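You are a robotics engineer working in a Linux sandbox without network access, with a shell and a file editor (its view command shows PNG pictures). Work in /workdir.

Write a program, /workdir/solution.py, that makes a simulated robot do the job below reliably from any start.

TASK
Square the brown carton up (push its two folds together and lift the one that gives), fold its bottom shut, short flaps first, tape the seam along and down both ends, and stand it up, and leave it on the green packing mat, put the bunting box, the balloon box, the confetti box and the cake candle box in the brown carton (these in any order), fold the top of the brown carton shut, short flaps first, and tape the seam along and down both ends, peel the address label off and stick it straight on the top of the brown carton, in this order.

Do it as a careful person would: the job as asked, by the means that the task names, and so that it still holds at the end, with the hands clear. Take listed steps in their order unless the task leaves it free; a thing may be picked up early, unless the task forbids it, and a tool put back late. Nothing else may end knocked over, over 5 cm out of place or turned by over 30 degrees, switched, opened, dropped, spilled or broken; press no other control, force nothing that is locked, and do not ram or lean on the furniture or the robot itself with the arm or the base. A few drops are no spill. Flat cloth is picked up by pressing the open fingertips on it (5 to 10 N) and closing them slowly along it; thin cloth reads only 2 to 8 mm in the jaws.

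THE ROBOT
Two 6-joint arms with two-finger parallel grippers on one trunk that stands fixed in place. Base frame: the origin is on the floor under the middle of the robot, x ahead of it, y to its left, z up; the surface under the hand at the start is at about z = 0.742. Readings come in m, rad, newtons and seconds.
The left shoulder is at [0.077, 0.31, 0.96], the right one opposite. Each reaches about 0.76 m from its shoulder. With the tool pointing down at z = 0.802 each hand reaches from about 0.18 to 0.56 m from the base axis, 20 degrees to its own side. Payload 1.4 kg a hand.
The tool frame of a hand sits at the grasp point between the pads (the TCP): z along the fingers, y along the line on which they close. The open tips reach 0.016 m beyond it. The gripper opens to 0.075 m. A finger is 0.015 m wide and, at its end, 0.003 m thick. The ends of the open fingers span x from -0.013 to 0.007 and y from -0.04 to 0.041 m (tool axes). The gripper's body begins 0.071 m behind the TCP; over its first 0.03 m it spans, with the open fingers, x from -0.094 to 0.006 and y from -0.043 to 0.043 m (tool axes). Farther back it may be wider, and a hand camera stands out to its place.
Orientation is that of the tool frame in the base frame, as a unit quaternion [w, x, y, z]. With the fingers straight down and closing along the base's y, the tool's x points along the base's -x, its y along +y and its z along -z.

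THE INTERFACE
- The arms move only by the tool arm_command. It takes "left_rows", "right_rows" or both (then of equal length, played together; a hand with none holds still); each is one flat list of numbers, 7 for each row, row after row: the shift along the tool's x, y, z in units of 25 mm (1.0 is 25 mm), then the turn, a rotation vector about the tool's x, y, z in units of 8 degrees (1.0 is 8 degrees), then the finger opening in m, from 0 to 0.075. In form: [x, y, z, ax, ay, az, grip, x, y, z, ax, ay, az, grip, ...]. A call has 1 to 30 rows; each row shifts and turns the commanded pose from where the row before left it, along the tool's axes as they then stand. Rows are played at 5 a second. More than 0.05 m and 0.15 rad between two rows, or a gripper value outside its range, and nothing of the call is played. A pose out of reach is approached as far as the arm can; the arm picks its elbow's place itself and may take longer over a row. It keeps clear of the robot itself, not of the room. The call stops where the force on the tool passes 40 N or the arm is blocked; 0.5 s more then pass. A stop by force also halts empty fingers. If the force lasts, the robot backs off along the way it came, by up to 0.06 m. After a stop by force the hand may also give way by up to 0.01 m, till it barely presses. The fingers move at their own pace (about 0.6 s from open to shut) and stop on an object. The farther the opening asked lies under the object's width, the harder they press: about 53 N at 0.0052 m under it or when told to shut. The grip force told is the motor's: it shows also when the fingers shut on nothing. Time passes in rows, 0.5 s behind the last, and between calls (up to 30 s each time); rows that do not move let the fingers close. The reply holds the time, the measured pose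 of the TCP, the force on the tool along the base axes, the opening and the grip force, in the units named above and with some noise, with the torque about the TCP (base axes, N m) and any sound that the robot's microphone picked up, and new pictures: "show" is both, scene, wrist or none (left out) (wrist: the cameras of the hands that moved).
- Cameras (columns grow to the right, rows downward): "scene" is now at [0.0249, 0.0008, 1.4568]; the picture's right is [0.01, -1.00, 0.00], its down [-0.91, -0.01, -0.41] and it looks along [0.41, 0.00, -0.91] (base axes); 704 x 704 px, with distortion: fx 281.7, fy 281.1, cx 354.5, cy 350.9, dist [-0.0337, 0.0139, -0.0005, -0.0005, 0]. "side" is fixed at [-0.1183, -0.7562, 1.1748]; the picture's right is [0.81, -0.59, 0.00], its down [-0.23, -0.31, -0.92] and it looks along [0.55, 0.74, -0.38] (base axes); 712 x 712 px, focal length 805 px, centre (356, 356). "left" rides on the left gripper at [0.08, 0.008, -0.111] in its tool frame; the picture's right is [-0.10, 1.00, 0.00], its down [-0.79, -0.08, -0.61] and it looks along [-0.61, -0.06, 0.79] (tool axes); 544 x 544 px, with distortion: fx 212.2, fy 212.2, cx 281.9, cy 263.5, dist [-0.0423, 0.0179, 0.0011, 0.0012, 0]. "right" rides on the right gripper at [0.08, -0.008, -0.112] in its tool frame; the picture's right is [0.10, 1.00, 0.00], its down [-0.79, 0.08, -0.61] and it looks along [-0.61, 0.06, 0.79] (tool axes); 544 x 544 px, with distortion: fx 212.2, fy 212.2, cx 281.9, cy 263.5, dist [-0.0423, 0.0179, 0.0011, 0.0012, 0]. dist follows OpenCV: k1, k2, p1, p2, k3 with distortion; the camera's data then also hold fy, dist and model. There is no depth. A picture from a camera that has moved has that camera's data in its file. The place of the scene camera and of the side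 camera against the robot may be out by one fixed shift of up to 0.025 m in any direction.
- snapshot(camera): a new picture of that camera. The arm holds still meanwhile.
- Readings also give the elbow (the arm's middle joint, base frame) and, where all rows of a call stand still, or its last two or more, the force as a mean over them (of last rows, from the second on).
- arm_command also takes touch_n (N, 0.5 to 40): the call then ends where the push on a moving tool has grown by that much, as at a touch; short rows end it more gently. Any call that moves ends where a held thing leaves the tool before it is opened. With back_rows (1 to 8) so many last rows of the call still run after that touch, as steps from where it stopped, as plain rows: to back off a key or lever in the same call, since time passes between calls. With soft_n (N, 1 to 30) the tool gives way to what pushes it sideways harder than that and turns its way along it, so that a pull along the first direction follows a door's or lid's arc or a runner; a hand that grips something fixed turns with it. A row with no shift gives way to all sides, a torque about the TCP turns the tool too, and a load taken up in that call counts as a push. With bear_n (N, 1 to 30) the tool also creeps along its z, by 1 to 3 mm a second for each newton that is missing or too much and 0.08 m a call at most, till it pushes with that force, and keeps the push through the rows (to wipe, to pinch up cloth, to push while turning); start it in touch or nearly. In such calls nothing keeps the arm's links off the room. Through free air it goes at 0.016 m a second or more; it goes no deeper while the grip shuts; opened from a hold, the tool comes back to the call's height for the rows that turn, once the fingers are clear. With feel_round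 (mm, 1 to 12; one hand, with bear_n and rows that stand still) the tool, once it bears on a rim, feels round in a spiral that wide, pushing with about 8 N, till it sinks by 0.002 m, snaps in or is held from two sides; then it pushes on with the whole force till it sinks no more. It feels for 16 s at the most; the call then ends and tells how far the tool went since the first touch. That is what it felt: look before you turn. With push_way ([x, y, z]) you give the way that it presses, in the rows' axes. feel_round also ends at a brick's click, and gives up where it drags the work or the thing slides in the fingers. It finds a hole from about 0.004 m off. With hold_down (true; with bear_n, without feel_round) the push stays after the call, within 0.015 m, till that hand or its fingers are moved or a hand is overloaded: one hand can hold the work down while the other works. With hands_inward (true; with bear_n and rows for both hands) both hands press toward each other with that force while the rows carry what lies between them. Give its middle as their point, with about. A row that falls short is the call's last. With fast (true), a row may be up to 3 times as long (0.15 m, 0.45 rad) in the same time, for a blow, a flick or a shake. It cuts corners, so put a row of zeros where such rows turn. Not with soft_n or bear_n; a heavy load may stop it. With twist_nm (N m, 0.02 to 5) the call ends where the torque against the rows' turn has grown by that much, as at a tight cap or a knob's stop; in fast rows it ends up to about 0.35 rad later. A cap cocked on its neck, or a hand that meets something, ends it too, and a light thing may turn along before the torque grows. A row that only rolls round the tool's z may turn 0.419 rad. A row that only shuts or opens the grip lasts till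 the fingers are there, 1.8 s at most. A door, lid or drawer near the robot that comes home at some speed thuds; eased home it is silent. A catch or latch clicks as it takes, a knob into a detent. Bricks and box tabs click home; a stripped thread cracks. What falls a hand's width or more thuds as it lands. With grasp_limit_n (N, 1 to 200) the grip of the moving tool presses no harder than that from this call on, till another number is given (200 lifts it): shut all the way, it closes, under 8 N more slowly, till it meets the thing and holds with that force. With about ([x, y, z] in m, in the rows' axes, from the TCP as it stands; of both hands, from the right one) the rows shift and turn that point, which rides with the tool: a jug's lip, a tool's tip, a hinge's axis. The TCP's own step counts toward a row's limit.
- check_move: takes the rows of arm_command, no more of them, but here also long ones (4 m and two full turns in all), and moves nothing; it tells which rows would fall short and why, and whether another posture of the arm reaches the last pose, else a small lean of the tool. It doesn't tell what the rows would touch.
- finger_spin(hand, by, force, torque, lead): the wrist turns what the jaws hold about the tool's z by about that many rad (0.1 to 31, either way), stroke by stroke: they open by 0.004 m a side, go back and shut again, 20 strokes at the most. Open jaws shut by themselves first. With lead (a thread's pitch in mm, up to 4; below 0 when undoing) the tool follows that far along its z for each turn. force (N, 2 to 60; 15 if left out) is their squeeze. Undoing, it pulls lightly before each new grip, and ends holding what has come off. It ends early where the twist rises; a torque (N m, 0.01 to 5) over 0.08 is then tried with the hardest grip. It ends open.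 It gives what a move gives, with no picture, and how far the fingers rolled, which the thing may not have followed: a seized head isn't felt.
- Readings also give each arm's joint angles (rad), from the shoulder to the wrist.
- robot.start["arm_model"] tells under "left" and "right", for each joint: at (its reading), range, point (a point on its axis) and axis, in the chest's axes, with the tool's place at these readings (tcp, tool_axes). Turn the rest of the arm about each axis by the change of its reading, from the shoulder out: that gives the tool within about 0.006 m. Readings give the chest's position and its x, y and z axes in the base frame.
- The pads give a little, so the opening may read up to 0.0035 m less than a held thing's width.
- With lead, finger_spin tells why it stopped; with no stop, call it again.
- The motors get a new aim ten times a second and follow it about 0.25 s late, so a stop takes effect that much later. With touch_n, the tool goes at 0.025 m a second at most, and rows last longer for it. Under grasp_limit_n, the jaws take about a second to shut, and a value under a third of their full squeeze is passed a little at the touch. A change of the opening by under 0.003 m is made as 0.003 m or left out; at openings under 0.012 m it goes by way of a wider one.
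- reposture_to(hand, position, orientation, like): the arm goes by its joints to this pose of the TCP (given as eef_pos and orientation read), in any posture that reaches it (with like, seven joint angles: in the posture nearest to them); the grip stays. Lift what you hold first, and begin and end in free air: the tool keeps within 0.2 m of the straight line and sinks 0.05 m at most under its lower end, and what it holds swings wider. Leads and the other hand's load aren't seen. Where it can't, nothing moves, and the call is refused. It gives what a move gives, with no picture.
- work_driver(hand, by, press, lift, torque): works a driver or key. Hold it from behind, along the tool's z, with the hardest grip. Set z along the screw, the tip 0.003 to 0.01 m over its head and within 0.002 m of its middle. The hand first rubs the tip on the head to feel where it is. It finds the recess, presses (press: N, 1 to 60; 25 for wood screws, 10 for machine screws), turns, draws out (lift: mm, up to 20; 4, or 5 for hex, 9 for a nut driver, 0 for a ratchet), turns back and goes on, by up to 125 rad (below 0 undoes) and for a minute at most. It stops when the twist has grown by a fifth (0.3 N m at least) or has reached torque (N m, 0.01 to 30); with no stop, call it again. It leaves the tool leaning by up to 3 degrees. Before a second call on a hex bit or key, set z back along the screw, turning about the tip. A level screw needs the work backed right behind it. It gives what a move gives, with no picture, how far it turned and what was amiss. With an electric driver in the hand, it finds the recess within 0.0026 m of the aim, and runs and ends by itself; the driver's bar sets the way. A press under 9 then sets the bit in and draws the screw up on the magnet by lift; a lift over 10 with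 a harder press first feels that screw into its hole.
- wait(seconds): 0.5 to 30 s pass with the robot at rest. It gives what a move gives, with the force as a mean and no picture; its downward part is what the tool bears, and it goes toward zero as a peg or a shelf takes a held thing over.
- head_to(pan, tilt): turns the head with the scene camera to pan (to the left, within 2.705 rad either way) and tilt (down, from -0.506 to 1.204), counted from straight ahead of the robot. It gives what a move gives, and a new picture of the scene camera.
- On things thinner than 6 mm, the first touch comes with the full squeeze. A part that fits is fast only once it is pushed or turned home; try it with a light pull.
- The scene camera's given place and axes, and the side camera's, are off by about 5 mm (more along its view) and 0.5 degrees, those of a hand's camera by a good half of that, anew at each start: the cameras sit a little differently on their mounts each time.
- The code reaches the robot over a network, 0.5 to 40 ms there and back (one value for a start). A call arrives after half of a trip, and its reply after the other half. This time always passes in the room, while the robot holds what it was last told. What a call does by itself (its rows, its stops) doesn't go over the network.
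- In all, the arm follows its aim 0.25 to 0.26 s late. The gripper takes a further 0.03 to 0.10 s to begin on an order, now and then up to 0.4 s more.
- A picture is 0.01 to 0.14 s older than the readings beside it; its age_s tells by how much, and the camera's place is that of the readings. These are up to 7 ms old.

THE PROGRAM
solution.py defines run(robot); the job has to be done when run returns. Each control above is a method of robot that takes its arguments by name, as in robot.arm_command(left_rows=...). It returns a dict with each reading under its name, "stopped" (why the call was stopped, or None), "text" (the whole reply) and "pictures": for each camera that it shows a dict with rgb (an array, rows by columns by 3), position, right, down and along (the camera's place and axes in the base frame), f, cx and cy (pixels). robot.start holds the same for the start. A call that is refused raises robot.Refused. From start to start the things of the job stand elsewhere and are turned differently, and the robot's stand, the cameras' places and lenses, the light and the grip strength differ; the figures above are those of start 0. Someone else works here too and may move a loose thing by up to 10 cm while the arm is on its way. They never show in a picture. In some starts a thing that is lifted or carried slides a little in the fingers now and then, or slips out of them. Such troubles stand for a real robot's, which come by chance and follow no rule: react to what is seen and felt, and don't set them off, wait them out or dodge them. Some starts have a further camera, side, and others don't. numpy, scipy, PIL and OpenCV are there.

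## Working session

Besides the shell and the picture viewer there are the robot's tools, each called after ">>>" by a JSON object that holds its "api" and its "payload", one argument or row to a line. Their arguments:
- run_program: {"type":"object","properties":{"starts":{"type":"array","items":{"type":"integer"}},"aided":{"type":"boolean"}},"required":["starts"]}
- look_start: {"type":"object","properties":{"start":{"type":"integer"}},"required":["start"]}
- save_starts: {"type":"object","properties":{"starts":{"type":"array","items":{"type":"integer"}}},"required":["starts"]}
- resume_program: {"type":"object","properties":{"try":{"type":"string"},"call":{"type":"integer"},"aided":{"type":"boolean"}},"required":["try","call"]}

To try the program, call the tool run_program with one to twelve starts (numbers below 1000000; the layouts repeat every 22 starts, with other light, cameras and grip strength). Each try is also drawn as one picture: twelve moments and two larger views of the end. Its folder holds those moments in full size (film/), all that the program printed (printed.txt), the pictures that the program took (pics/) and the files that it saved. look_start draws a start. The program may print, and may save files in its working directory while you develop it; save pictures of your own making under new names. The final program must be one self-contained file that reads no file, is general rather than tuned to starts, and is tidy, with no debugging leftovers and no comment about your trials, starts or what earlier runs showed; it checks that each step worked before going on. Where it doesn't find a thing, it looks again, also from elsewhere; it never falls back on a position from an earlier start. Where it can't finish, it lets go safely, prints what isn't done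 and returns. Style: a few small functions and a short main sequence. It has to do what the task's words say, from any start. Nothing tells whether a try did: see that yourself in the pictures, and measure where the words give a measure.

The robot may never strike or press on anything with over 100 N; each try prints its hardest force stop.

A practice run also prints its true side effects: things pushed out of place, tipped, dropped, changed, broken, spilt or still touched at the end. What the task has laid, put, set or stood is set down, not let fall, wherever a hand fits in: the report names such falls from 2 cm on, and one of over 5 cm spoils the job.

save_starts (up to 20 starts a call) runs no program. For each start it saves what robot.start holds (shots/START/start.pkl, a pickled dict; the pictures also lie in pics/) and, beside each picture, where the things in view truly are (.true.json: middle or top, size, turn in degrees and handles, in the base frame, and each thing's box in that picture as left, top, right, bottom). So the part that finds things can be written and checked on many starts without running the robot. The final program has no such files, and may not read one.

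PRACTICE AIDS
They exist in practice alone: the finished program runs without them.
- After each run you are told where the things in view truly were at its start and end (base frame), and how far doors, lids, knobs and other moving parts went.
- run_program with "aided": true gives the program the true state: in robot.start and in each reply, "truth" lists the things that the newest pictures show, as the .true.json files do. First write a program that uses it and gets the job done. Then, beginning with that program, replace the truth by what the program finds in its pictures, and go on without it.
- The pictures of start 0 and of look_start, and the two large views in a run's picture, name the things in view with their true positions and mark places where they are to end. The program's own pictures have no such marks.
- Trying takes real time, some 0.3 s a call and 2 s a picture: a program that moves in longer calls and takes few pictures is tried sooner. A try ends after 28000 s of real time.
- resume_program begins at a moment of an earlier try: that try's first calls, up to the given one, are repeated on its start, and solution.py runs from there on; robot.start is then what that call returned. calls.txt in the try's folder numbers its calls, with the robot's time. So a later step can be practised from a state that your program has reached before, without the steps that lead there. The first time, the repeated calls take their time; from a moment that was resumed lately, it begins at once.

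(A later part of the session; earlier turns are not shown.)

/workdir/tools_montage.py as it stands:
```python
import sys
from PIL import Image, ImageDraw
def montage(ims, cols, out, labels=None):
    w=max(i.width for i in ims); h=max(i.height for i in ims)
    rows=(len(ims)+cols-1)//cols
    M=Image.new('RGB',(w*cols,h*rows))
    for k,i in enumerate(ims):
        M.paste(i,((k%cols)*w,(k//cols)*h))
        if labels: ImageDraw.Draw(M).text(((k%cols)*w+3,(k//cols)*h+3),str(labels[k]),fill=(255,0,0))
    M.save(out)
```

```bash
cd /workdir; cat > lib0.py <<'E'
import numpy as np, cv2, pickle
from scipy.spatial.transform import Rotation as Rot
np.set_printoptions(precision=4,suppress=True,linewidth=160)
deg=np.pi/180
def rv(v): return Rot.from_rotvec(np.asarray(v,float)).as_matrix()
def vec(R): return Rot.from_matrix(R).as_rotvec()
def Rx(a): return rv([a,0,0])
def Ry(a): return rv([0,a,0])
def Rz(a): return rv([0,0,a])
def V(*a): return np.array(a,float)
def unit(v): v=np.asarray(v,float); return v/np.linalg.norm(v)
DOWN=np.diag([-1.,1,-1])
def frame(z,x):
    z=unit(z); x=np.asarray(x,float); x=unit(x-z*(x@z)); return np.column_stack([x,np.cross(z,x),z])
SIDE={'left':1,'right':-1}
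LO=V(-2.583,-1.536,0.035,-1.536,0.035,-2.059); HI=V(3.019,2.059,3.054,1.536,3.107,2.059)
def ik(h,p,R):
    """joints in a common sign convention: yaw, shoulder, elbow, wrist pitch, wrist yaw, roll; margin"""
    W=p-0.1662*R[:,2]-0.044*R[:,0]-V(0.06,0.3*SIDE[h],0.96)
    q1=np.arctan2(W[1],W[0]); A=Rz(q1).T@R
    a=np.arcsin(np.clip(A[1,2],-1,1)); pit=np.arctan2(-A[2,2],A[0,2])
    B=(Ry(pit)@Rz(a)).T@A
    roll=np.arctan2(B[2,1],B[1,1])
    r=np.hypot(W[0],W[1])-0.02-0.074*np.cos(pit); z=W[2]+0.074*np.sin(pit)
    l1,l2=0.264,np.hypot(0.245,0.06); d=np.hypot(r,z)
    c=np.clip((l1*l1+d*d-l2*l2)/(2*l1*d),-1,1); q2=np.arctan2(r,z)-np.arccos(c)
    ex,ez=r-l1*np.sin(q2),z-l1*np.cos(q2)
    fore=np.arctan2(-ez,ex)+np.arctan2(0.06,0.245)
    q3=fore-q2+np.pi/2; q4=pit-fore
    q=V(q1,q2,q3,q4,a+np.pi/2,roll)
    m=min((q-LO)[1:].min(),(HI-q)[1:].min(),(0.512-d)*8)
    return q,m
def fk(h,q):
    P=[V(0.06,0.3*SIDE[h],0.96)]; R=Rz(q[0]); P.append(P[-1]+R@V(0.02,0,0))
    R=R@Ry(q[1]); P.append(P[-1]+R@V(0,0,0.264))
    R=R@Ry(q[2]-np.pi/2); P.append(P[-1]+R@V(0.245,0,0.06))
    R=R@Ry(q[3]); P.append(P[-1]+R@V(0.074,0,0))
    R=R@Rz(q[4]-np.pi/2)@Rx(q[5])@Ry(np.pi/2)
    return P[-1]+R@V(0.044,0,0.1662),R,np.array(P)
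def joints(h,r):
    q=np.array(r[h+'_joint angles'])[[0,1,3,4,5,6]]
    if h=='left': q[0]*=-1; q[5]*=-1
    else: q[4]=np.pi-q[4]
    return q
def pose_of(r,h):
    w,x,y,z=r[h+'_orientation']; return np.array(r[h+'_eef_pos']),Rot.from_quat([x,y,z,w]).as_matrix()
def T(r): return {t['name']:t for t in r.get('truth',[])}
E
python3 - <<'E'
from lib0 import *
for i in (0,3,8):
  s=pickle.load(open(f'shots/{i}/start.pkl','rb'))
  for h in ('left','right'):
    p,R=pose_of(s,h); print(ik(h,p,R),joints(h,s),fk(h,joints(h,s))[0]-p,vec(fk(h,joints(h,s))[1]@R.T))
E
cat > p1.py <<'E'
def rows_to(p,R,p1,R1,g,step=0.04,turn=0.14):
    n=int(max(1,np.ceil(np.linalg.norm(p1-p)/step),np.ceil(np.linalg.norm(vec(R.T@R1))/turn)))
    w=vec(R.T@R1)/n; out=[]
    for i in range(n):
        out+=list((R@rv(w*i)).T@(p1-p)/n/0.025)+list(w/(8*deg))+[g]
    return out
def run(robot):
    global r
    r=robot.start
    print({k:v for k,v in r.items() if k not in('pictures','arm_model','truth','text')})
    log=[]
    def go(h,p1,R1,g=0.075,**k):
        global r
        p,R=pose_of(r,h)
        print(h,'ik',ik(h,p1,R1))
        r=robot.arm_command(**{h+'_rows':rows_to(p,R,p1,R1,g)},**k)
        p,R=pose_of(r,h); print(' err',p-p1,vec(R@R1.T)/deg,r['stopped'],r[h+'_contact_force'],r['clock'])
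        log.append(r)
    for i in range(3):
        r=robot.arm_command(left_rows=[0,0,0,0,0,0,0.075]*2); print(r['left_eef_pos'],r['left_orientation'],r['clock'])
    print(r['text']); print(r.keys())
    for s in (1,1,-1,-1,1,-1):
        r=robot.arm_command(left_rows=[0,0,-s,0,0,0,0.075]*2); print(r['left_eef_pos'],r['left_orientation'],r['clock'],r['left_contact_force'])
    go('left',V(0.25,0.52,1.0),DOWN); go('right',V(0.25,-0.52,1.0),DOWN)
    r=robot.head_to(pan=0,tilt=0.95); log.append(r); print(r['text']); print(r['truth'])
    r=robot.head_to(pan=-0.5,tilt=0.95); log.append(r)
    g=V(0.573,-0.387,0.769)
    go('right',V(0.50,-0.42,0.92),Ry(-10*deg)@DOWN,show='wrist')
    go('right',V(0.56,-0.40,0.86),Ry(-15*deg)@DOWN,show='wrist')
    go('right',V(0.66,-0.36,0.85),Ry(-20*deg)@DOWN,show='wrist')
    go('right',V(0.62,-0.45,0.84),Rz(70*deg)@Ry(-10*deg)@DOWN,show='wrist')
    go('right',V(0.54,-0.49,0.84),Rz(70*deg)@Ry(-10*deg)@DOWN,show='wrist')
    go('right',V(0.54,-0.42,0.92),Ry(-10*deg)@DOWN)
    go('right',V(0.56,-0.28,0.84),Rz(-70*deg)@Ry(-10*deg)@DOWN,show='wrist')
    go('right',V(0.46,-0.32,0.84),Rz(-50*deg)@Ry(-20*deg)@DOWN,show='wrist')
    go('right',V(0.25,-0.52,1.0),DOWN)
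    go('left',V(0.47,0.35,0.86),Ry(-30*deg)@DOWN,show='wrist')
    go('left',V(0.52,0.35,0.87),Ry(-10*deg)@DOWN,show='wrist')
    go('left',V(0.4,0.1,0.9),Rz(-40*deg)@DOWN,show='both')
    pickle.dump(log,open('log.pkl','wb'))
E
cat lib0.py p1.py > solution.py
```

```text
(array([0.5455, 0.0893, 1.8314, 1.2219, 1.5807, 0.5415]), np.float64(0.314091974351294)) [0.546 0.091 1.831 1.223 1.581 0.541] [-0.0002  0.     -0.0003] [-0.001   0.0022  0.001 ]
(array([0.324 , 0.2944, 1.5814, 1.262 , 1.5759, 0.32  ]), np.float64(0.27404932698411)) [0.325  0.295  1.581  1.262  1.5756 0.319 ] [-0.      0.0002 -0.0001] [-0.0003  0.0001  0.002 ]
(array([-0.1644,  0.0739,  1.7422,  1.3209,  1.5675, -0.1584]), np.float64(0.21514292909021981)) [-0.164  0.073  1.742  1.323  1.567 -0.159] [-0.0005  0.0001  0.0004] [-0.0003  0.0011  0.001 ]
(array([-0.3616,  0.1019,  1.8168,  1.222 ,  1.5626, -0.3536]), np.float64(0.31404197886107066)) [-0.361   0.101   1.817   1.223   1.5616 -0.354 ] [-0.0003  0.0001  0.0002] [-0.0008  0.0007  0.001 ]
(array([-0.0925,  0.24  ,  1.6509,  1.2494,  1.5789, -0.0865]), np.float64(0.2866175957309698)) [-0.091  0.241  1.651  1.25   1.578 -0.087] [-0.0001  0.0003 -0.0003] [-0.0008  0.0018  0.002 ]
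(array([-0.3929,  0.0998,  1.8215,  1.2229,  1.5611, -0.3869]), np.float64(0.3131386261952378)) [-0.393   0.099   1.82    1.223   1.5606 -0.387 ] [ 0.0003 -0.0003  0.0005] [-0.0013 -0.0017  0.    ]
```

>>> {"api": "run_program", "payload": {
  "starts": [18],
  "aided": true
}}

```text
start 18: the program ran to its end; ended at 37 s after 25 calls; force stops 0; side effects: none; picture: runs/004_start18/film.png
truly, at the start (base frame, m): brown carton middle [0.413, -0.004, 0.744], turned -1.0 degrees; green packing mat top [0.435, 0.0, 0.742], turned -90.0 degrees; bunting box middle [0.44, 0.447, 0.755], turned 96.0 degrees; brown carton inside top [0.413, -0.049, 0.82], turned -1.0 degrees; balloon box middle [0.337, -0.312, 0.758], turned 85.0 degrees; confetti box middle [0.334, -0.422, 0.757], turned -65.0 degrees; cake candle box middle [0.357, 0.327, 0.751], turned 117.0 degrees; address label middle [0.569, 0.35, 0.816], turned -94.0 degrees; brown carton left bottom flap middle [0.382, -0.088, 0.75], turned to 0.0 degrees (shut 90.0, open 0.0); brown carton front bottom flap middle [0.412, -0.093, 0.744], turned to 0.0 degrees (shut 90.0, open 0.0); brown carton left wall middle [0.383, -0.004, 0.75], turned to 2.0 degrees (shut 90.0, open 0.0); brown carton left top flap middle [0.384, 0.081, 0.75], turned to 0.0 degrees (shut 90.0, open 0.0); brown carton front top flap middle [0.415, 0.085, 0.744], turned to 0.0 degrees (shut 90.0, open 0.0); brown carton back bottom flap middle [0.562, -0.095, 0.753], turned to 0.0 degrees (shut 90.0, open 0.0); brown carton back wall middle [0.563, -0.006, 0.753], turned to 178.0 degrees (shut 90.0, open 0.0); red tape gun middle [0.573, -0.387, 0.769], turned 29.0 degrees
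truly, at the end (base frame, m): brown carton middle [0.413, -0.004, 0.744], turned -1.0 degrees; green packing mat top [0.435, 0.0, 0.742], turned -90.0 degrees; bunting box middle [0.44, 0.447, 0.755], turned 96.0 degrees; brown carton inside top [0.413, -0.049, 0.82], turned -1.0 degrees; balloon box middle [0.337, -0.312, 0.758], turned 85.0 degrees; confetti box middle [0.334, -0.422, 0.757], turned -65.0 degrees; cake candle box middle [0.357, 0.327, 0.751], turned 117.0 degrees; address label middle [0.569, 0.35, 0.816], turned -94.0 degrees; brown carton left top flap middle [0.384, 0.081, 0.75], turned to 0.0 degrees (shut 90.0, open 0.0); brown carton front top flap middle [0.415, 0.085, 0.744], turned to 0.0 degrees (shut 90.0, open 0.0); brown carton left wall middle [0.383, -0.004, 0.75], turned to 2.0 degrees (shut 90.0, open 0.0); brown carton back top flap middle [0.565, 0.083, 0.753], turned to 0.0 degrees (shut 90.0, open 0.0); brown carton left bottom flap middle [0.382, -0.088, 0.75], turned to 0.0 degrees (shut 90.0, open 0.0); brown carton back wall middle [0.563, -0.006, 0.753], turned to 178.0 degrees (shut 90.0, open 0.0); brown carton front bottom flap middle [0.412, -0.093, 0.744], turned to 0.0 degrees (shut 90.0, open 0.0); brown carton right top flap middle [0.595, 0.079, 0.746], turned to -0.0 degrees (shut 90.0, open 0.0)
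truly, parts that move: brown carton left bottom flap turns from 90 (shut) to 0 (open) degrees: 0 at the start, 0 to 0 on the way, 0 at the end; brown carton front bottom flap turns from 90 (shut) to 0 (open) degrees: 0 at the start, 0 to 0 on the way, 0 at the end; brown carton left wall turns from 90 (shut) to 0 (open) degrees: 2 at the start, 2 to 2 on the way, 2 at the end; brown carton left top flap turns from 90 (shut) to 0 (open) degrees: 0 at the start, 0 to 0 on the way, 0 at the end; brown carton front top flap turns from 90 (shut) to 0 (open) degrees: 0 at the start, 0 to 0 on the way, 0 at the end; brown carton back bottom flap turns from 90 (shut) to 0 (open) degrees: 0 at the start, 0 to 0 on the way, 0 at the end; brown carton back wall turns from 90 (shut) to 0 (open) degrees: 178 at the start, 178 to 178 on the way, 178 at the end; brown carton back top flap turns from 90 (shut) to 0 (open) degrees: 0 at the start, 0 to 0 on the way, 0 at the end
.12, 0.118, 0.075], 'yaw': -94.0, 'tilt': 0, 'foot_top_z': [0.74, 0.815]}, {'name': 'red tape gun', 'centre': [0.573, -0.387, 0.769], 'size': [0.307, 0.125, 0.058], 'yaw': 29.0, 'tilt': 0, 'foot_top_z': [0.74, 0.798], 'handles': [[0.499, -0.448, 0.769]]}]
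right ik (array([-0.2582,  0.7814,  0.9627,  1.2286,  1.6151, -0.2544]), np.float64(0.23251885724585453))
 err [-0.0004  0.0015 -0.0019] [0.4169 0.3585 0.4968] None [-1.9, 0.1, 0.4] 17.9
right ik (array([-0.1976,  0.9742,  0.8559,  1.0546,  1.6216, -0.191 ]), np.float64(0.1601251976965945))
 err [ 0.0029 -0.0008  0.0039] [0.1136 0.0681 0.0149] None [-2.4, -0.2, 0.1] 19.1
right ik (array([-0.1023,  1.3341,  0.2402,  1.2199,  1.6057, -0.0962]), np.float64(-0.36745461524982215))
 err [-0.0653 -0.0234  0.0005] [0.3387 4.0154 0.0597] None [2.0, 0.3, -0.1] 20.0
right ik (array([-0.2369,  1.3506,  0.2402,  1.5311,  1.7442, -1.4569]), np.float64(-0.4926096065067469))
 err [-0.0203  0.0644  0.0172] [  4.5985  -6.7894 -68.5179] None [0.9, 0.2, -0.9] 20.8
right ik (array([-0.3489,  1.1925,  0.5081,  1.441 ,  1.7453, -1.5706]), np.float64(0.0030518648201223186))
 err [ 0.0032 -0.0008 -0.0007] [-0.019   0.0533 -0.1912] None [1.6, -0.7, -0.8] 23.1
right ik (array([-0.2381,  1.1657,  0.2402,  1.566 ,  1.6118, -0.2346]), np.float64(-0.05017313030992554))
 err [-0.0026  0.0004 -0.0022] [0.4068 0.0158 0.6108] None [-0.5, 0.0, 0.3] 25.4
right ik (array([0.0127, 1.0466, 0.792 , 1.2449, 1.4061, 1.2296]), np.float64(0.12219877025132497))
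 err [0.0017 0.0001 0.0013] [0.213  0.3478 0.333 ] None [-1.9, 0.5, 0.1] 27.8
right ik (array([-0.0208,  0.4952,  1.7631,  0.648 ,  1.3105,  0.8209]), np.float64(0.8879515607383348))
 err [-0.0045  0.0031 -0.0016] [-0.255   0.5058 -0.5739] None [0.6, 0.7, -0.5] 28.9
right ik (array([-0.7546,  0.1898,  1.538 ,  1.4137,  1.5708, -0.7546]), np.float64(0.12225689277442164))
 err [ 0.0002 -0.0022  0.0004] [-0.2292 -0.5729 -0.4584] None [-1.1, 0.7, -0.2] 31.2
left ik (array([0.1361, 0.3436, 1.9559, 0.3224, 1.5029, 0.1181]), np.float64(1.0980746324655748))
 err [-0.0054  0.0044 -0.0025] [ 0.0079  0.4545 -0.4724] None [0.4, 0.2, 0.5] 33.5
left ik (array([0.105 , 0.8219, 1.0904, 1.0557, 1.5526, 0.1034]), np.float64(0.3334782458192538))
 err [ 0.0014 -0.0001  0.0031] [-0.3523 -0.6689  0.0842] None [-2.8, -0.1, -0.4] 34.6
left ik (array([-0.5484,  0.6842,  1.2236,  1.2338,  1.5708,  0.1498]), np.float64(0.3022001952151332))
 err [ 0.0062 -0.0055 -0.0013] [0.186  0.1761 0.2686] None [-2.0, 1.8, 0.0] 36.5
```

```bash
cd /workdir; ls -R runs/004_start18 | head -60; cut -c1-260 runs/004_start18/printed.txt | head -60; head -5 runs/004_start18/calls.txt | cut -c1-300
cat > mont.py <<'E'
#!/usr/bin/env python3
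"""mont.py out cols size files...  (file may end in @x0,y0,x1,y1)"""
import sys
from PIL import Image, ImageDraw
out,cols,size=sys.argv[1],int(sys.argv[2]),int(sys.argv[3]); ims=[];L=[]
for f in sys.argv[4:]:
    f,_,c=f.partition('@'); i=Image.open(f).convert('RGB')
    if c: i=i.crop(tuple(map(int,c.split(','))))
    ims.append(i.resize((size,int(size*i.height/i.width)),Image.LANCZOS)); L.append(f.split('/')[-1][:-4])
from tools_montage import montage
montage(ims,cols,out,L)
E
chmod +x mont.py; ./mont.py v/m1.png 3 544 runs/004_start18/pics/0[1-2]*_right.png
```

```text
runs/004_start18:
calls.txt
film
film.png
log.pkl
pics
printed.txt
solution.py

runs/004_start18/film:
00_0s.png
01_5s.png
02_11s.png
03_11s.png
04_14s.png
05_16s.png
06_23s.png
07_29s.png
08_35s.png
09_35s.png
10_37s.png
11_37s.png

runs/004_start18/pics:
000_left.json
000_left.png
000_right.json
000_right.png
000_scene.json
000_scene.png
000_side.json
000_side.png
014_scene.json
014_scene.png
015_scene.json
015_scene.png
016_right.json
016_right.png
017_right.json
017_right.png
018_right.json
018_right.png
019_right.json
019_right.png
020_right.json
020_right.png
023_right.json
023_right.png
024_right.json
024_right.png
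027_left.json
027_left.png
028_left.json
028_left.png
030_left.json
030_left.png
030_scene.json
030_scene.png
{'stopped': None, 'clock': 0.0, 'left_eef_pos': [0.3053, 0.1374, 1.0052], 'left_orientation': [0.003, 0.004, 1.0, 0.001], 'left_contact_force': [-0.4, -0.3, -0.6], 'left_wrist_torque': [0.0, -0.01, 0.02], 'left_opening': 0.075, 'left_finger_force': 0.0, 'left_
[0.3053, 0.1375, 1.0052] [0.003, 0.004, 1.0, 0.001] 1.0
[0.3053, 0.1375, 1.0052] [0.003, 0.004, 1.0, 0.001] 1.9
[0.3053, 0.1375, 1.0052] [0.003, 0.004, 1.0, 0.001] 2.9
clock: 2.9
left_eef_pos: [0.3053, 0.1375, 1.0052]
left_orientation: [0.003, 0.004, 1.0, 0.001]
left_contact_force: [0.1, -0.3, -0.1]
left_mean force: [-0.32, 0.05, 0.06]
left_wrist_torque: [0.02, -0.01, -0.01]
left_opening: 0.075
left_finger_force: 0.2
left_joint angles: [0.515, 0.232, 0.0, 1.466, 1.442, 1.574, 0.508]
left_elbow: [0.1301, 0.2601, 1.2171]
right_eef_pos: [0.357, -0.1697, 0.9558]
right_orientation: [0.001, -0.002, 1.0, -0.003]
right_contact_force: [-0.8, 1.1, 0.7]
right_mean force: [-0.06, 0.01, -0.2]
right_wrist_torque: [0.0, 0.0, -0.01]
right_opening: 0.075
right_finger_force: 0.0
right_joint angles: [0.368, 0.36, 0.0, 1.494, 1.288, 1.576, 0.363]
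right_elbow: [0.1648, -0.259, 1.2069]
left joints allow a turn about the tool's z of: [2.618, -1.571]
chest position: [-0.0001, 0.0001, 0.9601]
chest axes: [[1.0, 0.0, 0.0], [0.0, 1.0, 0.0], [0.0, 0.0, 1.0]]
head pan, tilt: [-0.019, 1.063]
dict_keys(['stopped', 'text', 'clock', 'left_eef_pos', 'left_orientation', 'left_contact_force', 'left_mean force', 'left_wrist_torque', 'left_opening', 'left_finger_force', 'left_joint angles', 'left_elbow', 'right_eef_pos', 'right_orientation', 'right_contac
[0.306, 0.1366, 1.0281] [0.004, 0.004, 1.0, 0.0] 3.8 [-1.4, -0.1, -0.7]
[0.3054, 0.1368, 1.0284] [0.004, 0.004, 1.0, 0.0] 4.5 [-0.9, 0.8, -1.0]
[0.3074, 0.136, 0.98] [0.004, 0.004, 1.0, 0.001] 5.5 [1.8, -0.5, 0.3]
[0.3053, 0.1349, 0.93] [0.005, 0.005, 1.0, -0.001] 6.4 [0.5, 0.1, 0.9]
[0.306, 0.1357, 0.9785] [0.004, 0.005, 1.0, 0.0] 7.3 [-0.2, 1.2, -0.8]
[0.3081, 0.1365, 0.9301] [0.005, 0.003, 1.0, -0.001] 8.2 [0.5, -1.2, 0.8]
left ik (array([0.7546, 0.1898, 1.538 , 1.4137, 1.5708, 0.7546]), np.float64(0.12225689277442164))
 err [-0.0005 -0.0023  0.0003] [ 0.1146 -0.3438  0.1146] None [-1.4, -0.7, -0.4] 10.8
right ik (array([-0.7546,  0.1898,  1.538 ,  1.4137,  1.5708, -0.7546]), np.float64(0.12225689277442164))
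 err [-0.0027 -0.0014  0.0012] [-0.573  -0.1146 -0.2292] None [-0.1, 1.5, -0.2] 13.3
clock: 14.4
left_eef_pos: [0.2498, 0.5178, 1.0004]
left_orientation: [0.003, -0.001, 1.0, 0.001]
left_contact_force: [-1.0, -1.0, -0.3]
left_wrist_torque: [0.0, 0.0, 0.0]
left_opening: 0.075
left_finger_force: 0.1
left_joint angles: [-0.752, 0.18, 0.0, 1.546, 1.41, 1.569, -0.749]
left_elbow: [0.109, 0.346, 1.2201]
right_eef_pos: [0.247, -0.5214, 1.0019]
right_orientation: [0.0, 0.002, 1.0, -0.005]
right_contact_force: [-0.1, -0.1, -0.8]
right_wrist_torque: [0.0, 0.01, -0.03]
right_opening: 0.075
right_finger_force: 0.0
right_joint angles: [-0.761, 0.18, 0.0, 1.541, 1.412, 1.578, -0.757]
right_elbow: [0.1091, -0.346, 1.2199]
chest position: [-0.0001, 0.0001, 0.9601]
chest axes: [[1.0, 0.0, 0.0], [0.0, 1.0, 0.0], [0.0, 0.0, 1.0]]
head pan, tilt: [-0.002, 0.948]
[{'name': 'brown carton', 'centre': [0.413, -0.004, 0.744], 'size': [0.21, 0.101, 0.004], 'yaw': -1.0, 'tilt': 0, 'foot_top_z': [0.742, 0.745]}, {'name': 'green packing mat', 'top': [0.435, 0.0, 0.742], 'size': [0.44, 0.32], 'yaw': -90.0}, {'name': 'bunting bo
right ik (array([-0.2582,  0.7814,  0.9627,  1.2286,  1.6151, -0.2544]), np.float64(0.23251885724585453))
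1 1.0 s arm_command
2 1.9 s arm_command
3 2.9 s arm_command
4 3.8 s arm_command
5 4.5 s arm_command
```

View /workdir/v/m1.png

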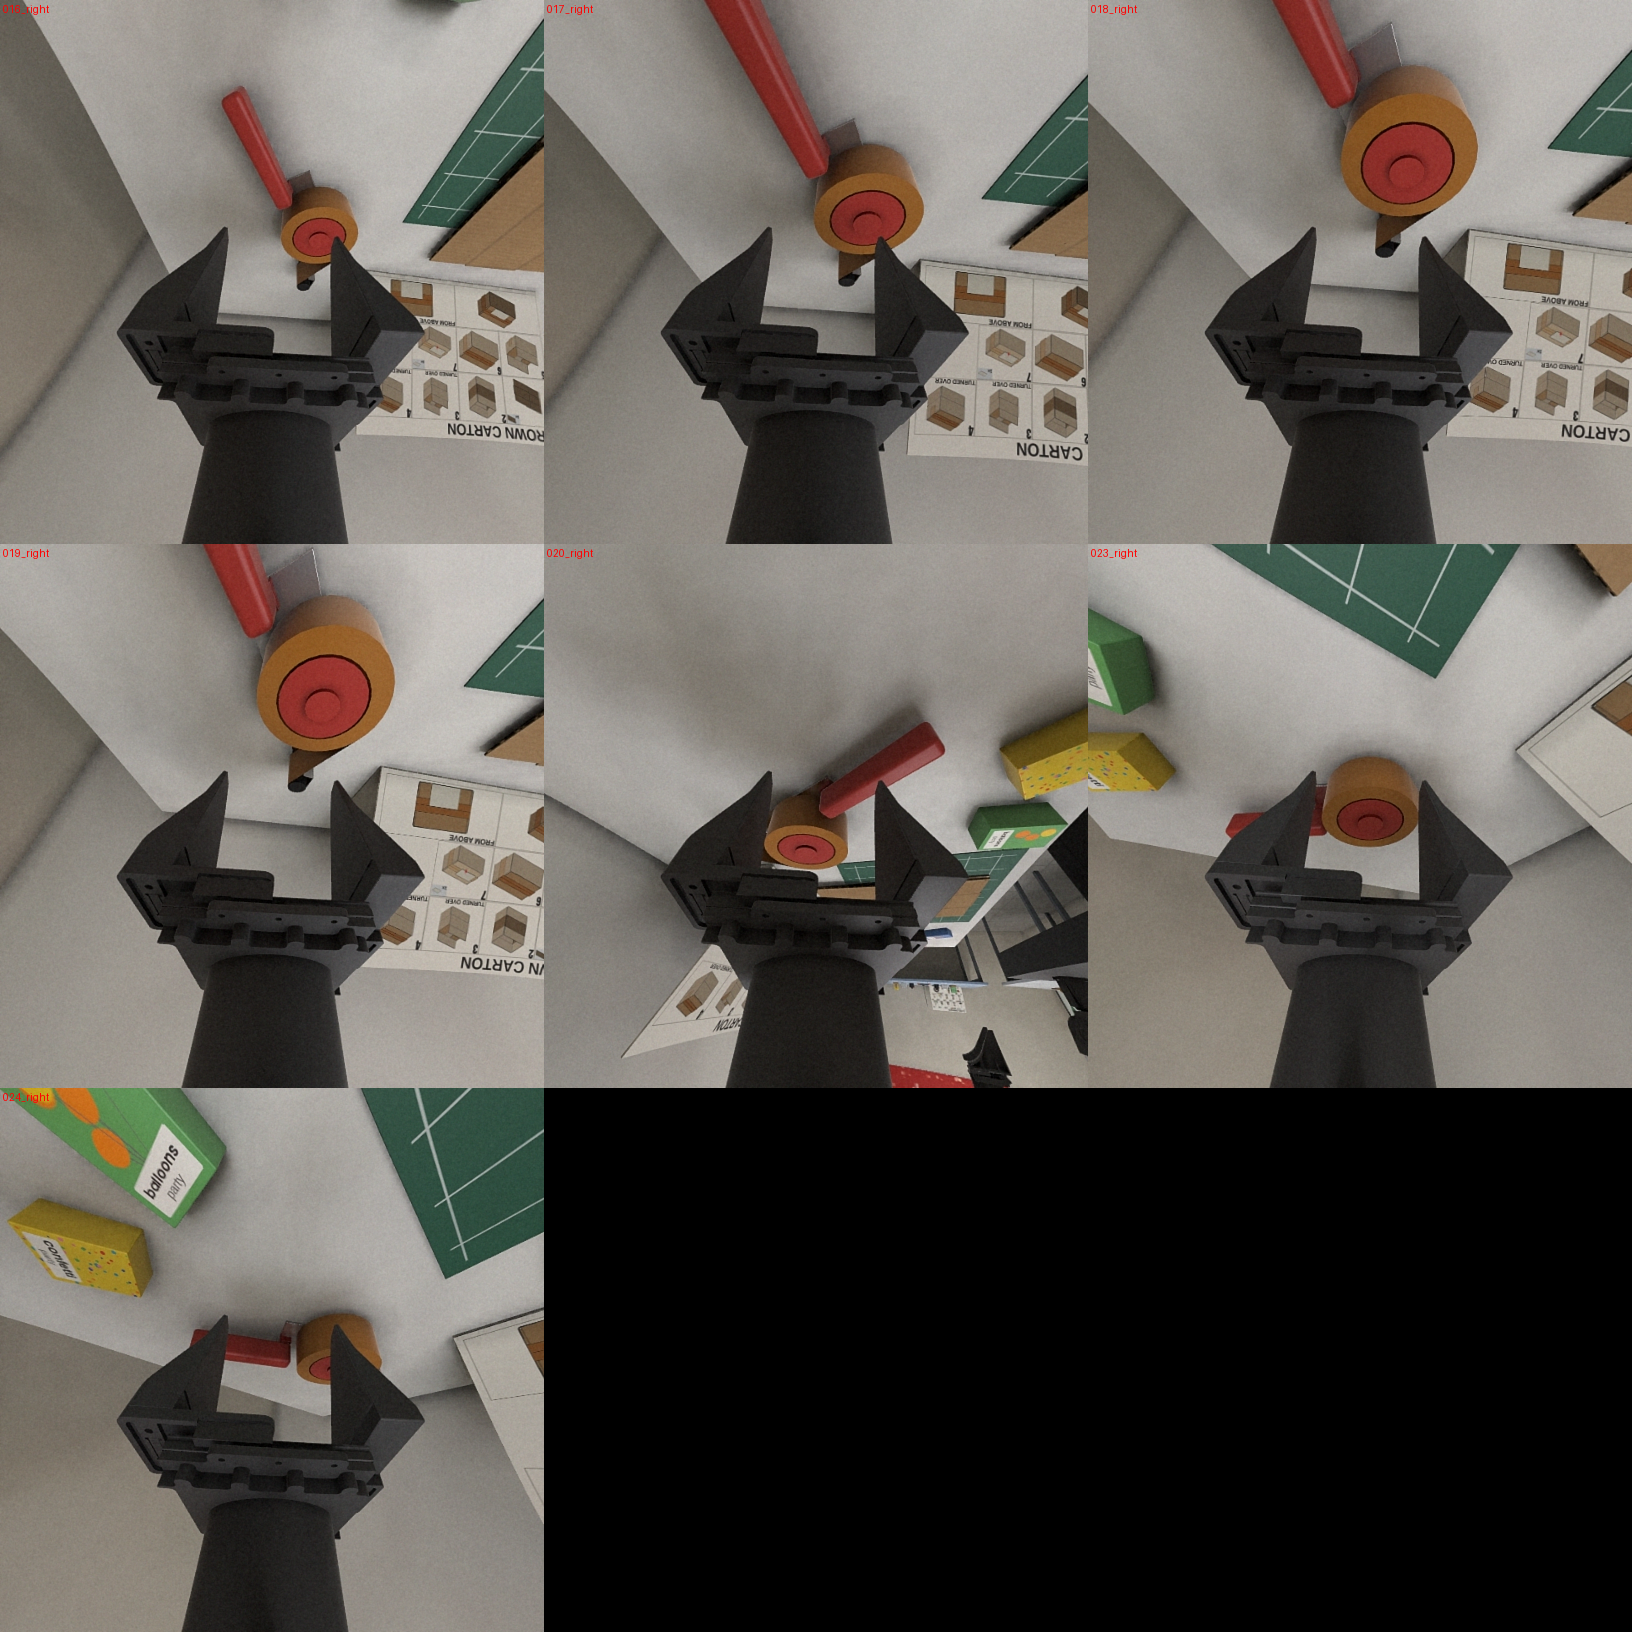

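```bash
cd /workdir; python3 - <<'E'
import sys; sys.path.insert(0,'.')
from tools_montage import *
import numpy as np, cv2, json
ims=[];L=[]
for i in range(26):
    im=Image.open(f'shots/{i}/pics/000_side.png').convert('RGB'); a=np.array(im).astype(int)
    m=((a[...,0]>90)&(a[...,1]<0.62*a[...,0])&(a[...,1]>0.45*a[...,0])&(a[...,2]<0.3*a[...,0])).astype(np.uint8)
    n,l,st,c=cv2.connectedComponentsWithStats(m)
    if n<2: continue
    k=1+st[1:,4].argmax()
    if st[k,4]<600: continue
    w=int(max(st[k,2],50)*1.7); x,y=map(int,c[k])
    ims.append(im.crop((x-w,y-w//2,x+w,y+w//2)).resize((520,260),Image.LANCZOS)); L.append(i)
montage(ims[:18],3,'v/m1.png',L)
E
./mont.py v/m2.png 3 500 runs/004_start18/pics/018_right.png@260,180,360,280 runs/004_start18/pics/019_right.png@250,170,370,290 runs/004_start18/pics/015_scene.png@320,200,480,360
```

```text
(no output)
```

View /workdir/v/m1.png

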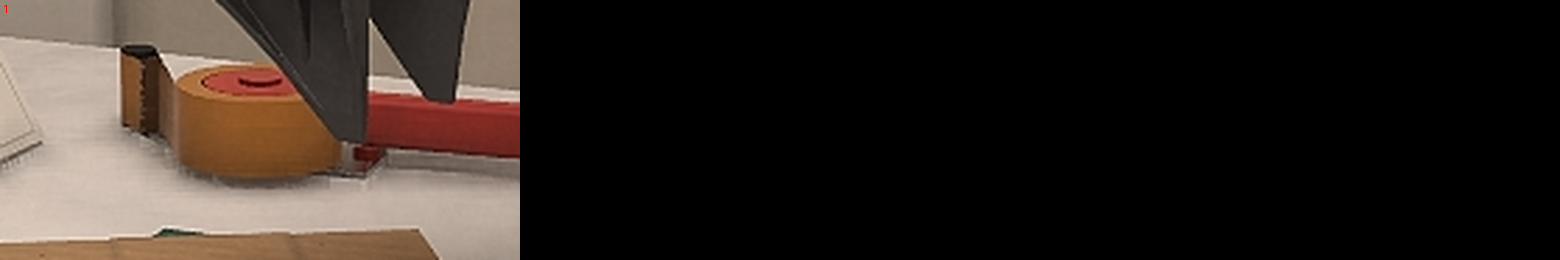

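View /workdir/v/m2.png

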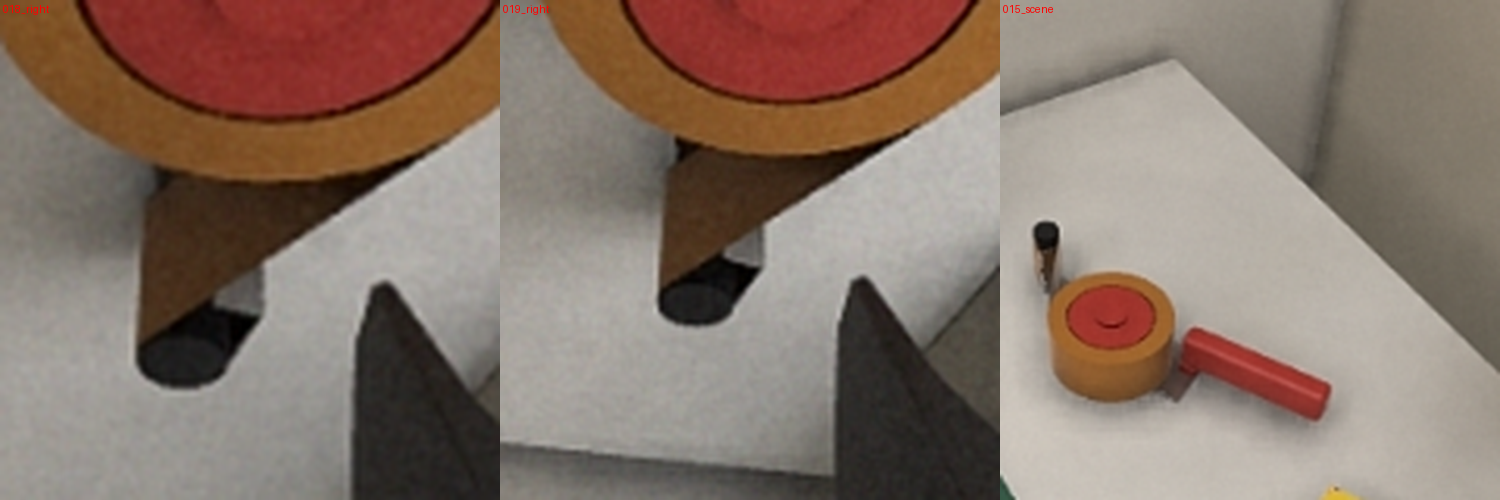

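```bash
cd /workdir; cat >> lib0.py <<'E'
class Cam:
    def __init__(s,d):
        s.rgb=d.get('rgb'); s.p=np.array(d['position'],float)
        s.R=Rot.from_matrix(np.column_stack([d['right'],d['down'],d['along']])).as_matrix()
        s.f=V(d['f'],d.get('fy',d['f'])); s.c=V(d['cx'],d['cy']); s.k=np.array(d.get('dist',[0]*5),float)
    def px(s,P):
        Q=(np.asarray(P,float)-s.p)@s.R; z=np.maximum(Q[...,2],1e-3); x=np.clip(Q[...,0]/z,-3,3); y=np.clip(Q[...,1]/z,-3,3)
        k=s.k; r=x*x+y*y; g=1+r*(k[0]+r*(k[1]+r*k[4]))
        return np.stack([x*g+2*k[2]*x*y+k[3]*(r+2*x*x),y*g+k[2]*(r+2*y*y)+2*k[3]*x*y],-1)*s.f+s.c
    def ray(s,uv):
        uv=np.asarray(uv,float); K=np.array([[s.f[0],0,s.c[0]],[0,s.f[1],s.c[1]],[0,0,1]])
        xy=cv2.undistortPoints(uv.reshape(-1,1,2),K,s.k).reshape(uv.shape)
        return np.concatenate([xy,np.ones(xy.shape[:-1]+(1,))],-1)@s.R.T
    def at(s,uv,z):
        d=s.ray(uv); return s.p+d*((z-s.p[2])/d[...,2:])
    def top(s,z,x0,x1,y0,y1,res=0.001):
        X,Y=np.meshgrid(np.arange(x1,x0,-res),np.arange(y1,y0,-res),indexing='ij')
        uv=s.px(np.stack([X,Y,0*X+z],-1)).astype(np.float32)
        return cv2.remap(s.rgb,uv[...,0],uv[...,1],cv2.INTER_LINEAR)
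E
cat > dev.py <<'E'
from lib0 import *
import json,glob
from PIL import Image,ImageDraw
from tools_montage import montage
def load(f):
    f=f[:-4] if f.endswith('.png') else f
    d=json.load(open(f+'.json')); d['rgb']=np.array(Image.open(f+'.png').convert('RGB')); return Cam(d)
def truth0(i):
    T={}
    for c in ['scene','right','left','side']:
        for t in json.load(open(f'shots/{i}/pics/000_{c}.true.json'))['things']: T[t['name']]=t
    return T
E
python3 - <<'E'
from dev import *
ims=[]
fs=['014_scene','030_left','023_right','016_right','027_left','000_side']
for f in fs:
    c=load('runs/004_start18/pics/'+f); a=c.top(0.742,0.2,0.7,-0.3,0.3); im=Image.fromarray(a); d=ImageDraw.Draw(im)
    d.rectangle([300-220,(0.7-0.595)*1000,300+220,(0.7-0.275)*1000],outline='red'); ims.append(im)
montage(ims,3,'v/m1.png',fs)
E
```

```text
(no output)
```

View /workdir/v/m1.png

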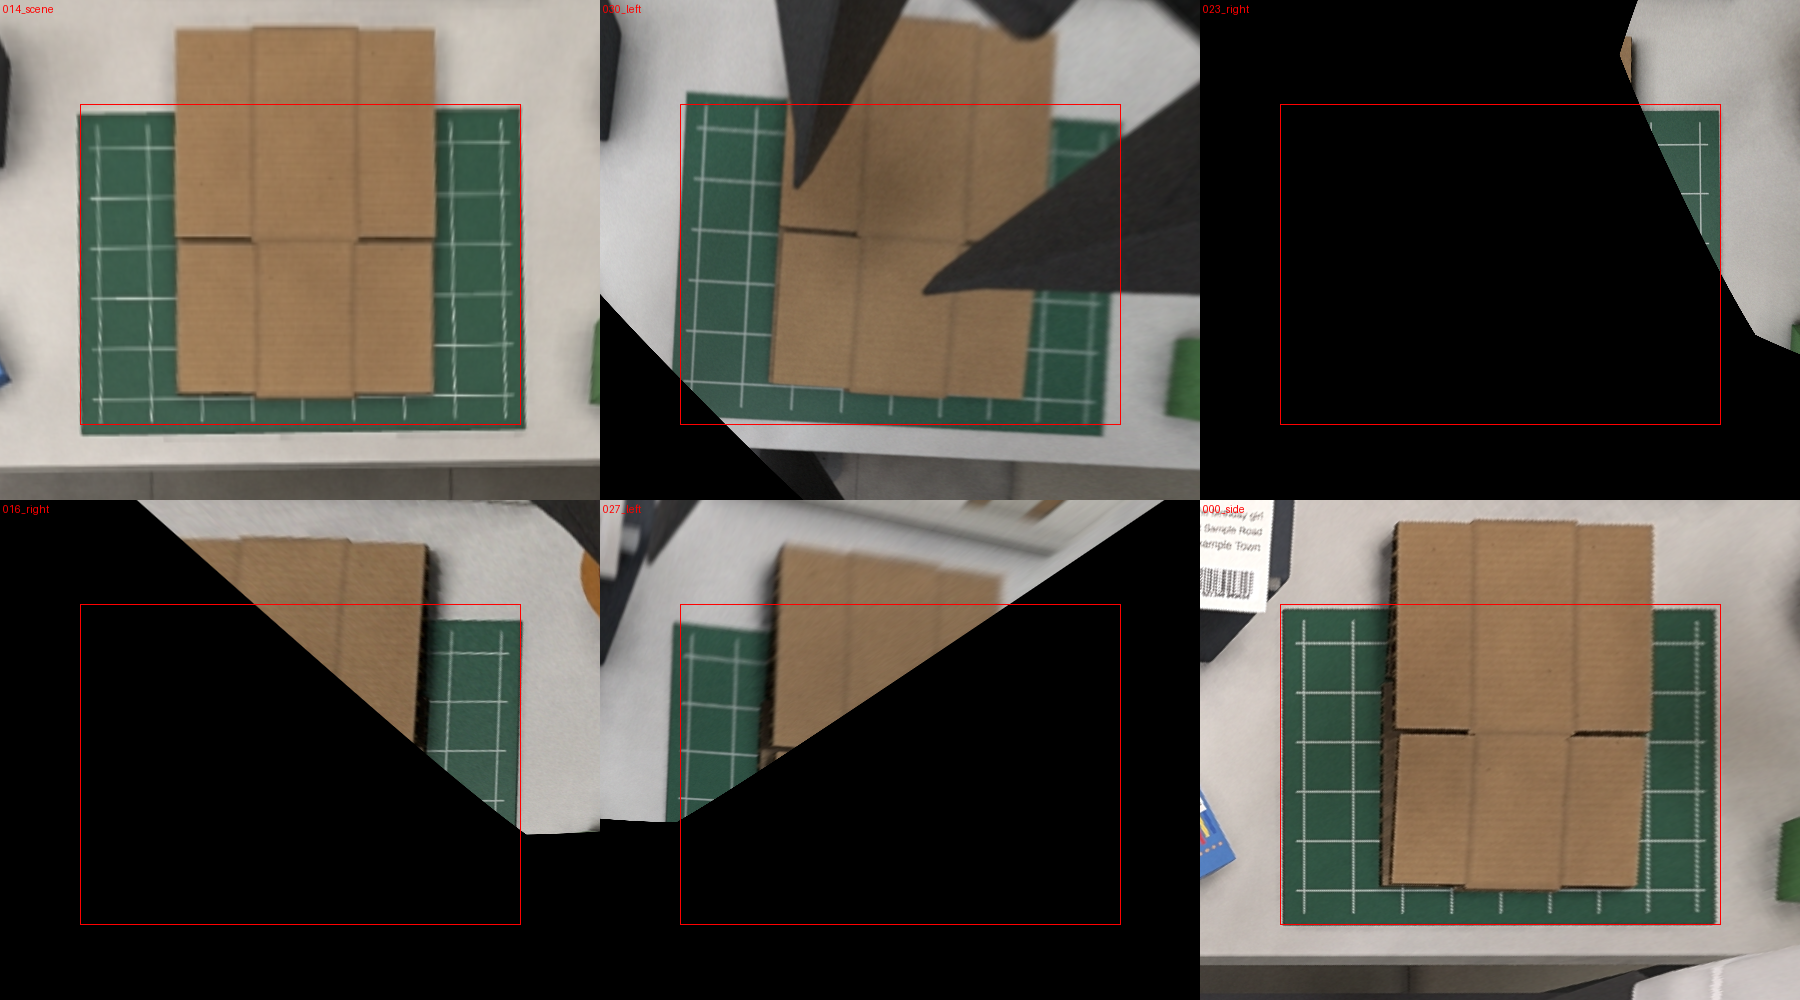

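```bash
cd /workdir; cat > p1.py <<'E'
def rows_to(p,R,p1,R1,g,step=0.04,turn=0.14):
    n=int(max(1,np.ceil(np.linalg.norm(p1-p)/step),np.ceil(np.linalg.norm(vec(R.T@R1))/turn)))
    w=vec(R.T@R1)/n; out=[]
    for i in range(n):
        out+=list((R@rv(w*i)).T@(p1-p)/n/0.025)+list(w/(8*deg))+[g]
    return out
def run(robot):
    global r
    r=robot.start
    log=[]
    def go(h,p1,R1,g=0.075,**k):
        global r
        p,R=pose_of(r,h)
        m=ik(h,p1,R1)[1]
        if m<0.03: print('skip',h,p1); return
        r=robot.arm_command(**{h+'_rows':rows_to(p,R,p1,R1,g)},**k)
        p,R=pose_of(r,h); print(h,' err',p-p1,vec(R@R1.T)/deg,r['stopped'],r[h+'_contact_force'],r['clock'])
        log.append(r)
    go('right',V(0.25,-0.52,1.0),DOWN)
    go('left',V(0.33,0.22,0.78),DOWN,0)
    for i in range(10):
        r=robot.arm_command(left_rows=[0.04,0,0,0,0,0,0]); print(r['left_eef_pos'],r['left_orientation'],r['left_contact_force'])
    for i in range(14):
        r=robot.arm_command(left_rows=[0,0,0.16,0,0,0,0]+[0]*14); print(r['left_eef_pos'],r['left_orientation'],r['left_mean force'],r['stopped'])
    for i in range(2):
        r=robot.arm_command(left_rows=[0]*14); print('zero',r['left_eef_pos'],r['left_orientation'],r['left_mean force'],r['stopped'])
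    r=robot.arm_command(right_rows=[0,0,0.16,0,0,0,0.075]); print('other',r['left_eef_pos'],r['left_orientation'],r['left_contact_force'],r['stopped'])
    for i in range(6):
        r=robot.arm_command(left_rows=[0,0,-0.16,0,0,0,0]+[0]*14); print(r['left_eef_pos'],r['left_orientation'],r['left_mean force'],r['stopped'])
    go('left',V(0.33,0.22,0.78),DOWN,0)
    r=robot.arm_command(left_rows=[0,0,0.2,0,0,0,0]*10,touch_n=3); print(r['text'])
    go('left',V(0.33,0.22,0.9),DOWN)
    rng=np.random.default_rng(0)
    for h in ('left','right'):
        s=SIDE[h]; n=0
        while n<22:
            p=V(rng.uniform(0.3,0.55),0.05+s*rng.uniform(-0.08,0.25),rng.uniform(0.84,0.98))
            R=Rz(rng.uniform(-1.8,1.8))@Ry(rng.uniform(-0.9,0.5))@Rx(rng.uniform(-0.5,0.5))@DOWN
            q,m=ik(h,p,R); cam=p+R@V(0.08,0,-0.111); al=R@V(-0.4,0,0.9)
            hit=cam+al*(0.742-cam[2])/al[2]
            if m<0.12 or al[2]>-0.4 or np.linalg.norm(hit[:2]-V(0.42,0.05+s*0.1))>0.1 or cam[2]<0.88: continue
            p0,R0=pose_of(r,h)
            if np.linalg.norm(vec(R0.T@R))>2.2 or min(ik(h,p0+(p-p0)*t,R0@rv(vec(R0.T@R)*t))[1] for t in np.linspace(0.1,1,10))<0.05: continue
            go(h,p,R,show='wrist'); n+=1
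        go(h,V(0.35,0.3*s,0.95),DOWN); go(h,V(0.25,0.52*s,1.0),DOWN)
    r=robot.head_to(pan=0,tilt=0.95); log.append(r)
    pickle.dump(log,open('log.pkl','wb'))
E
cat lib0.py p1.py > solution.py
```

```text
(no output)
```

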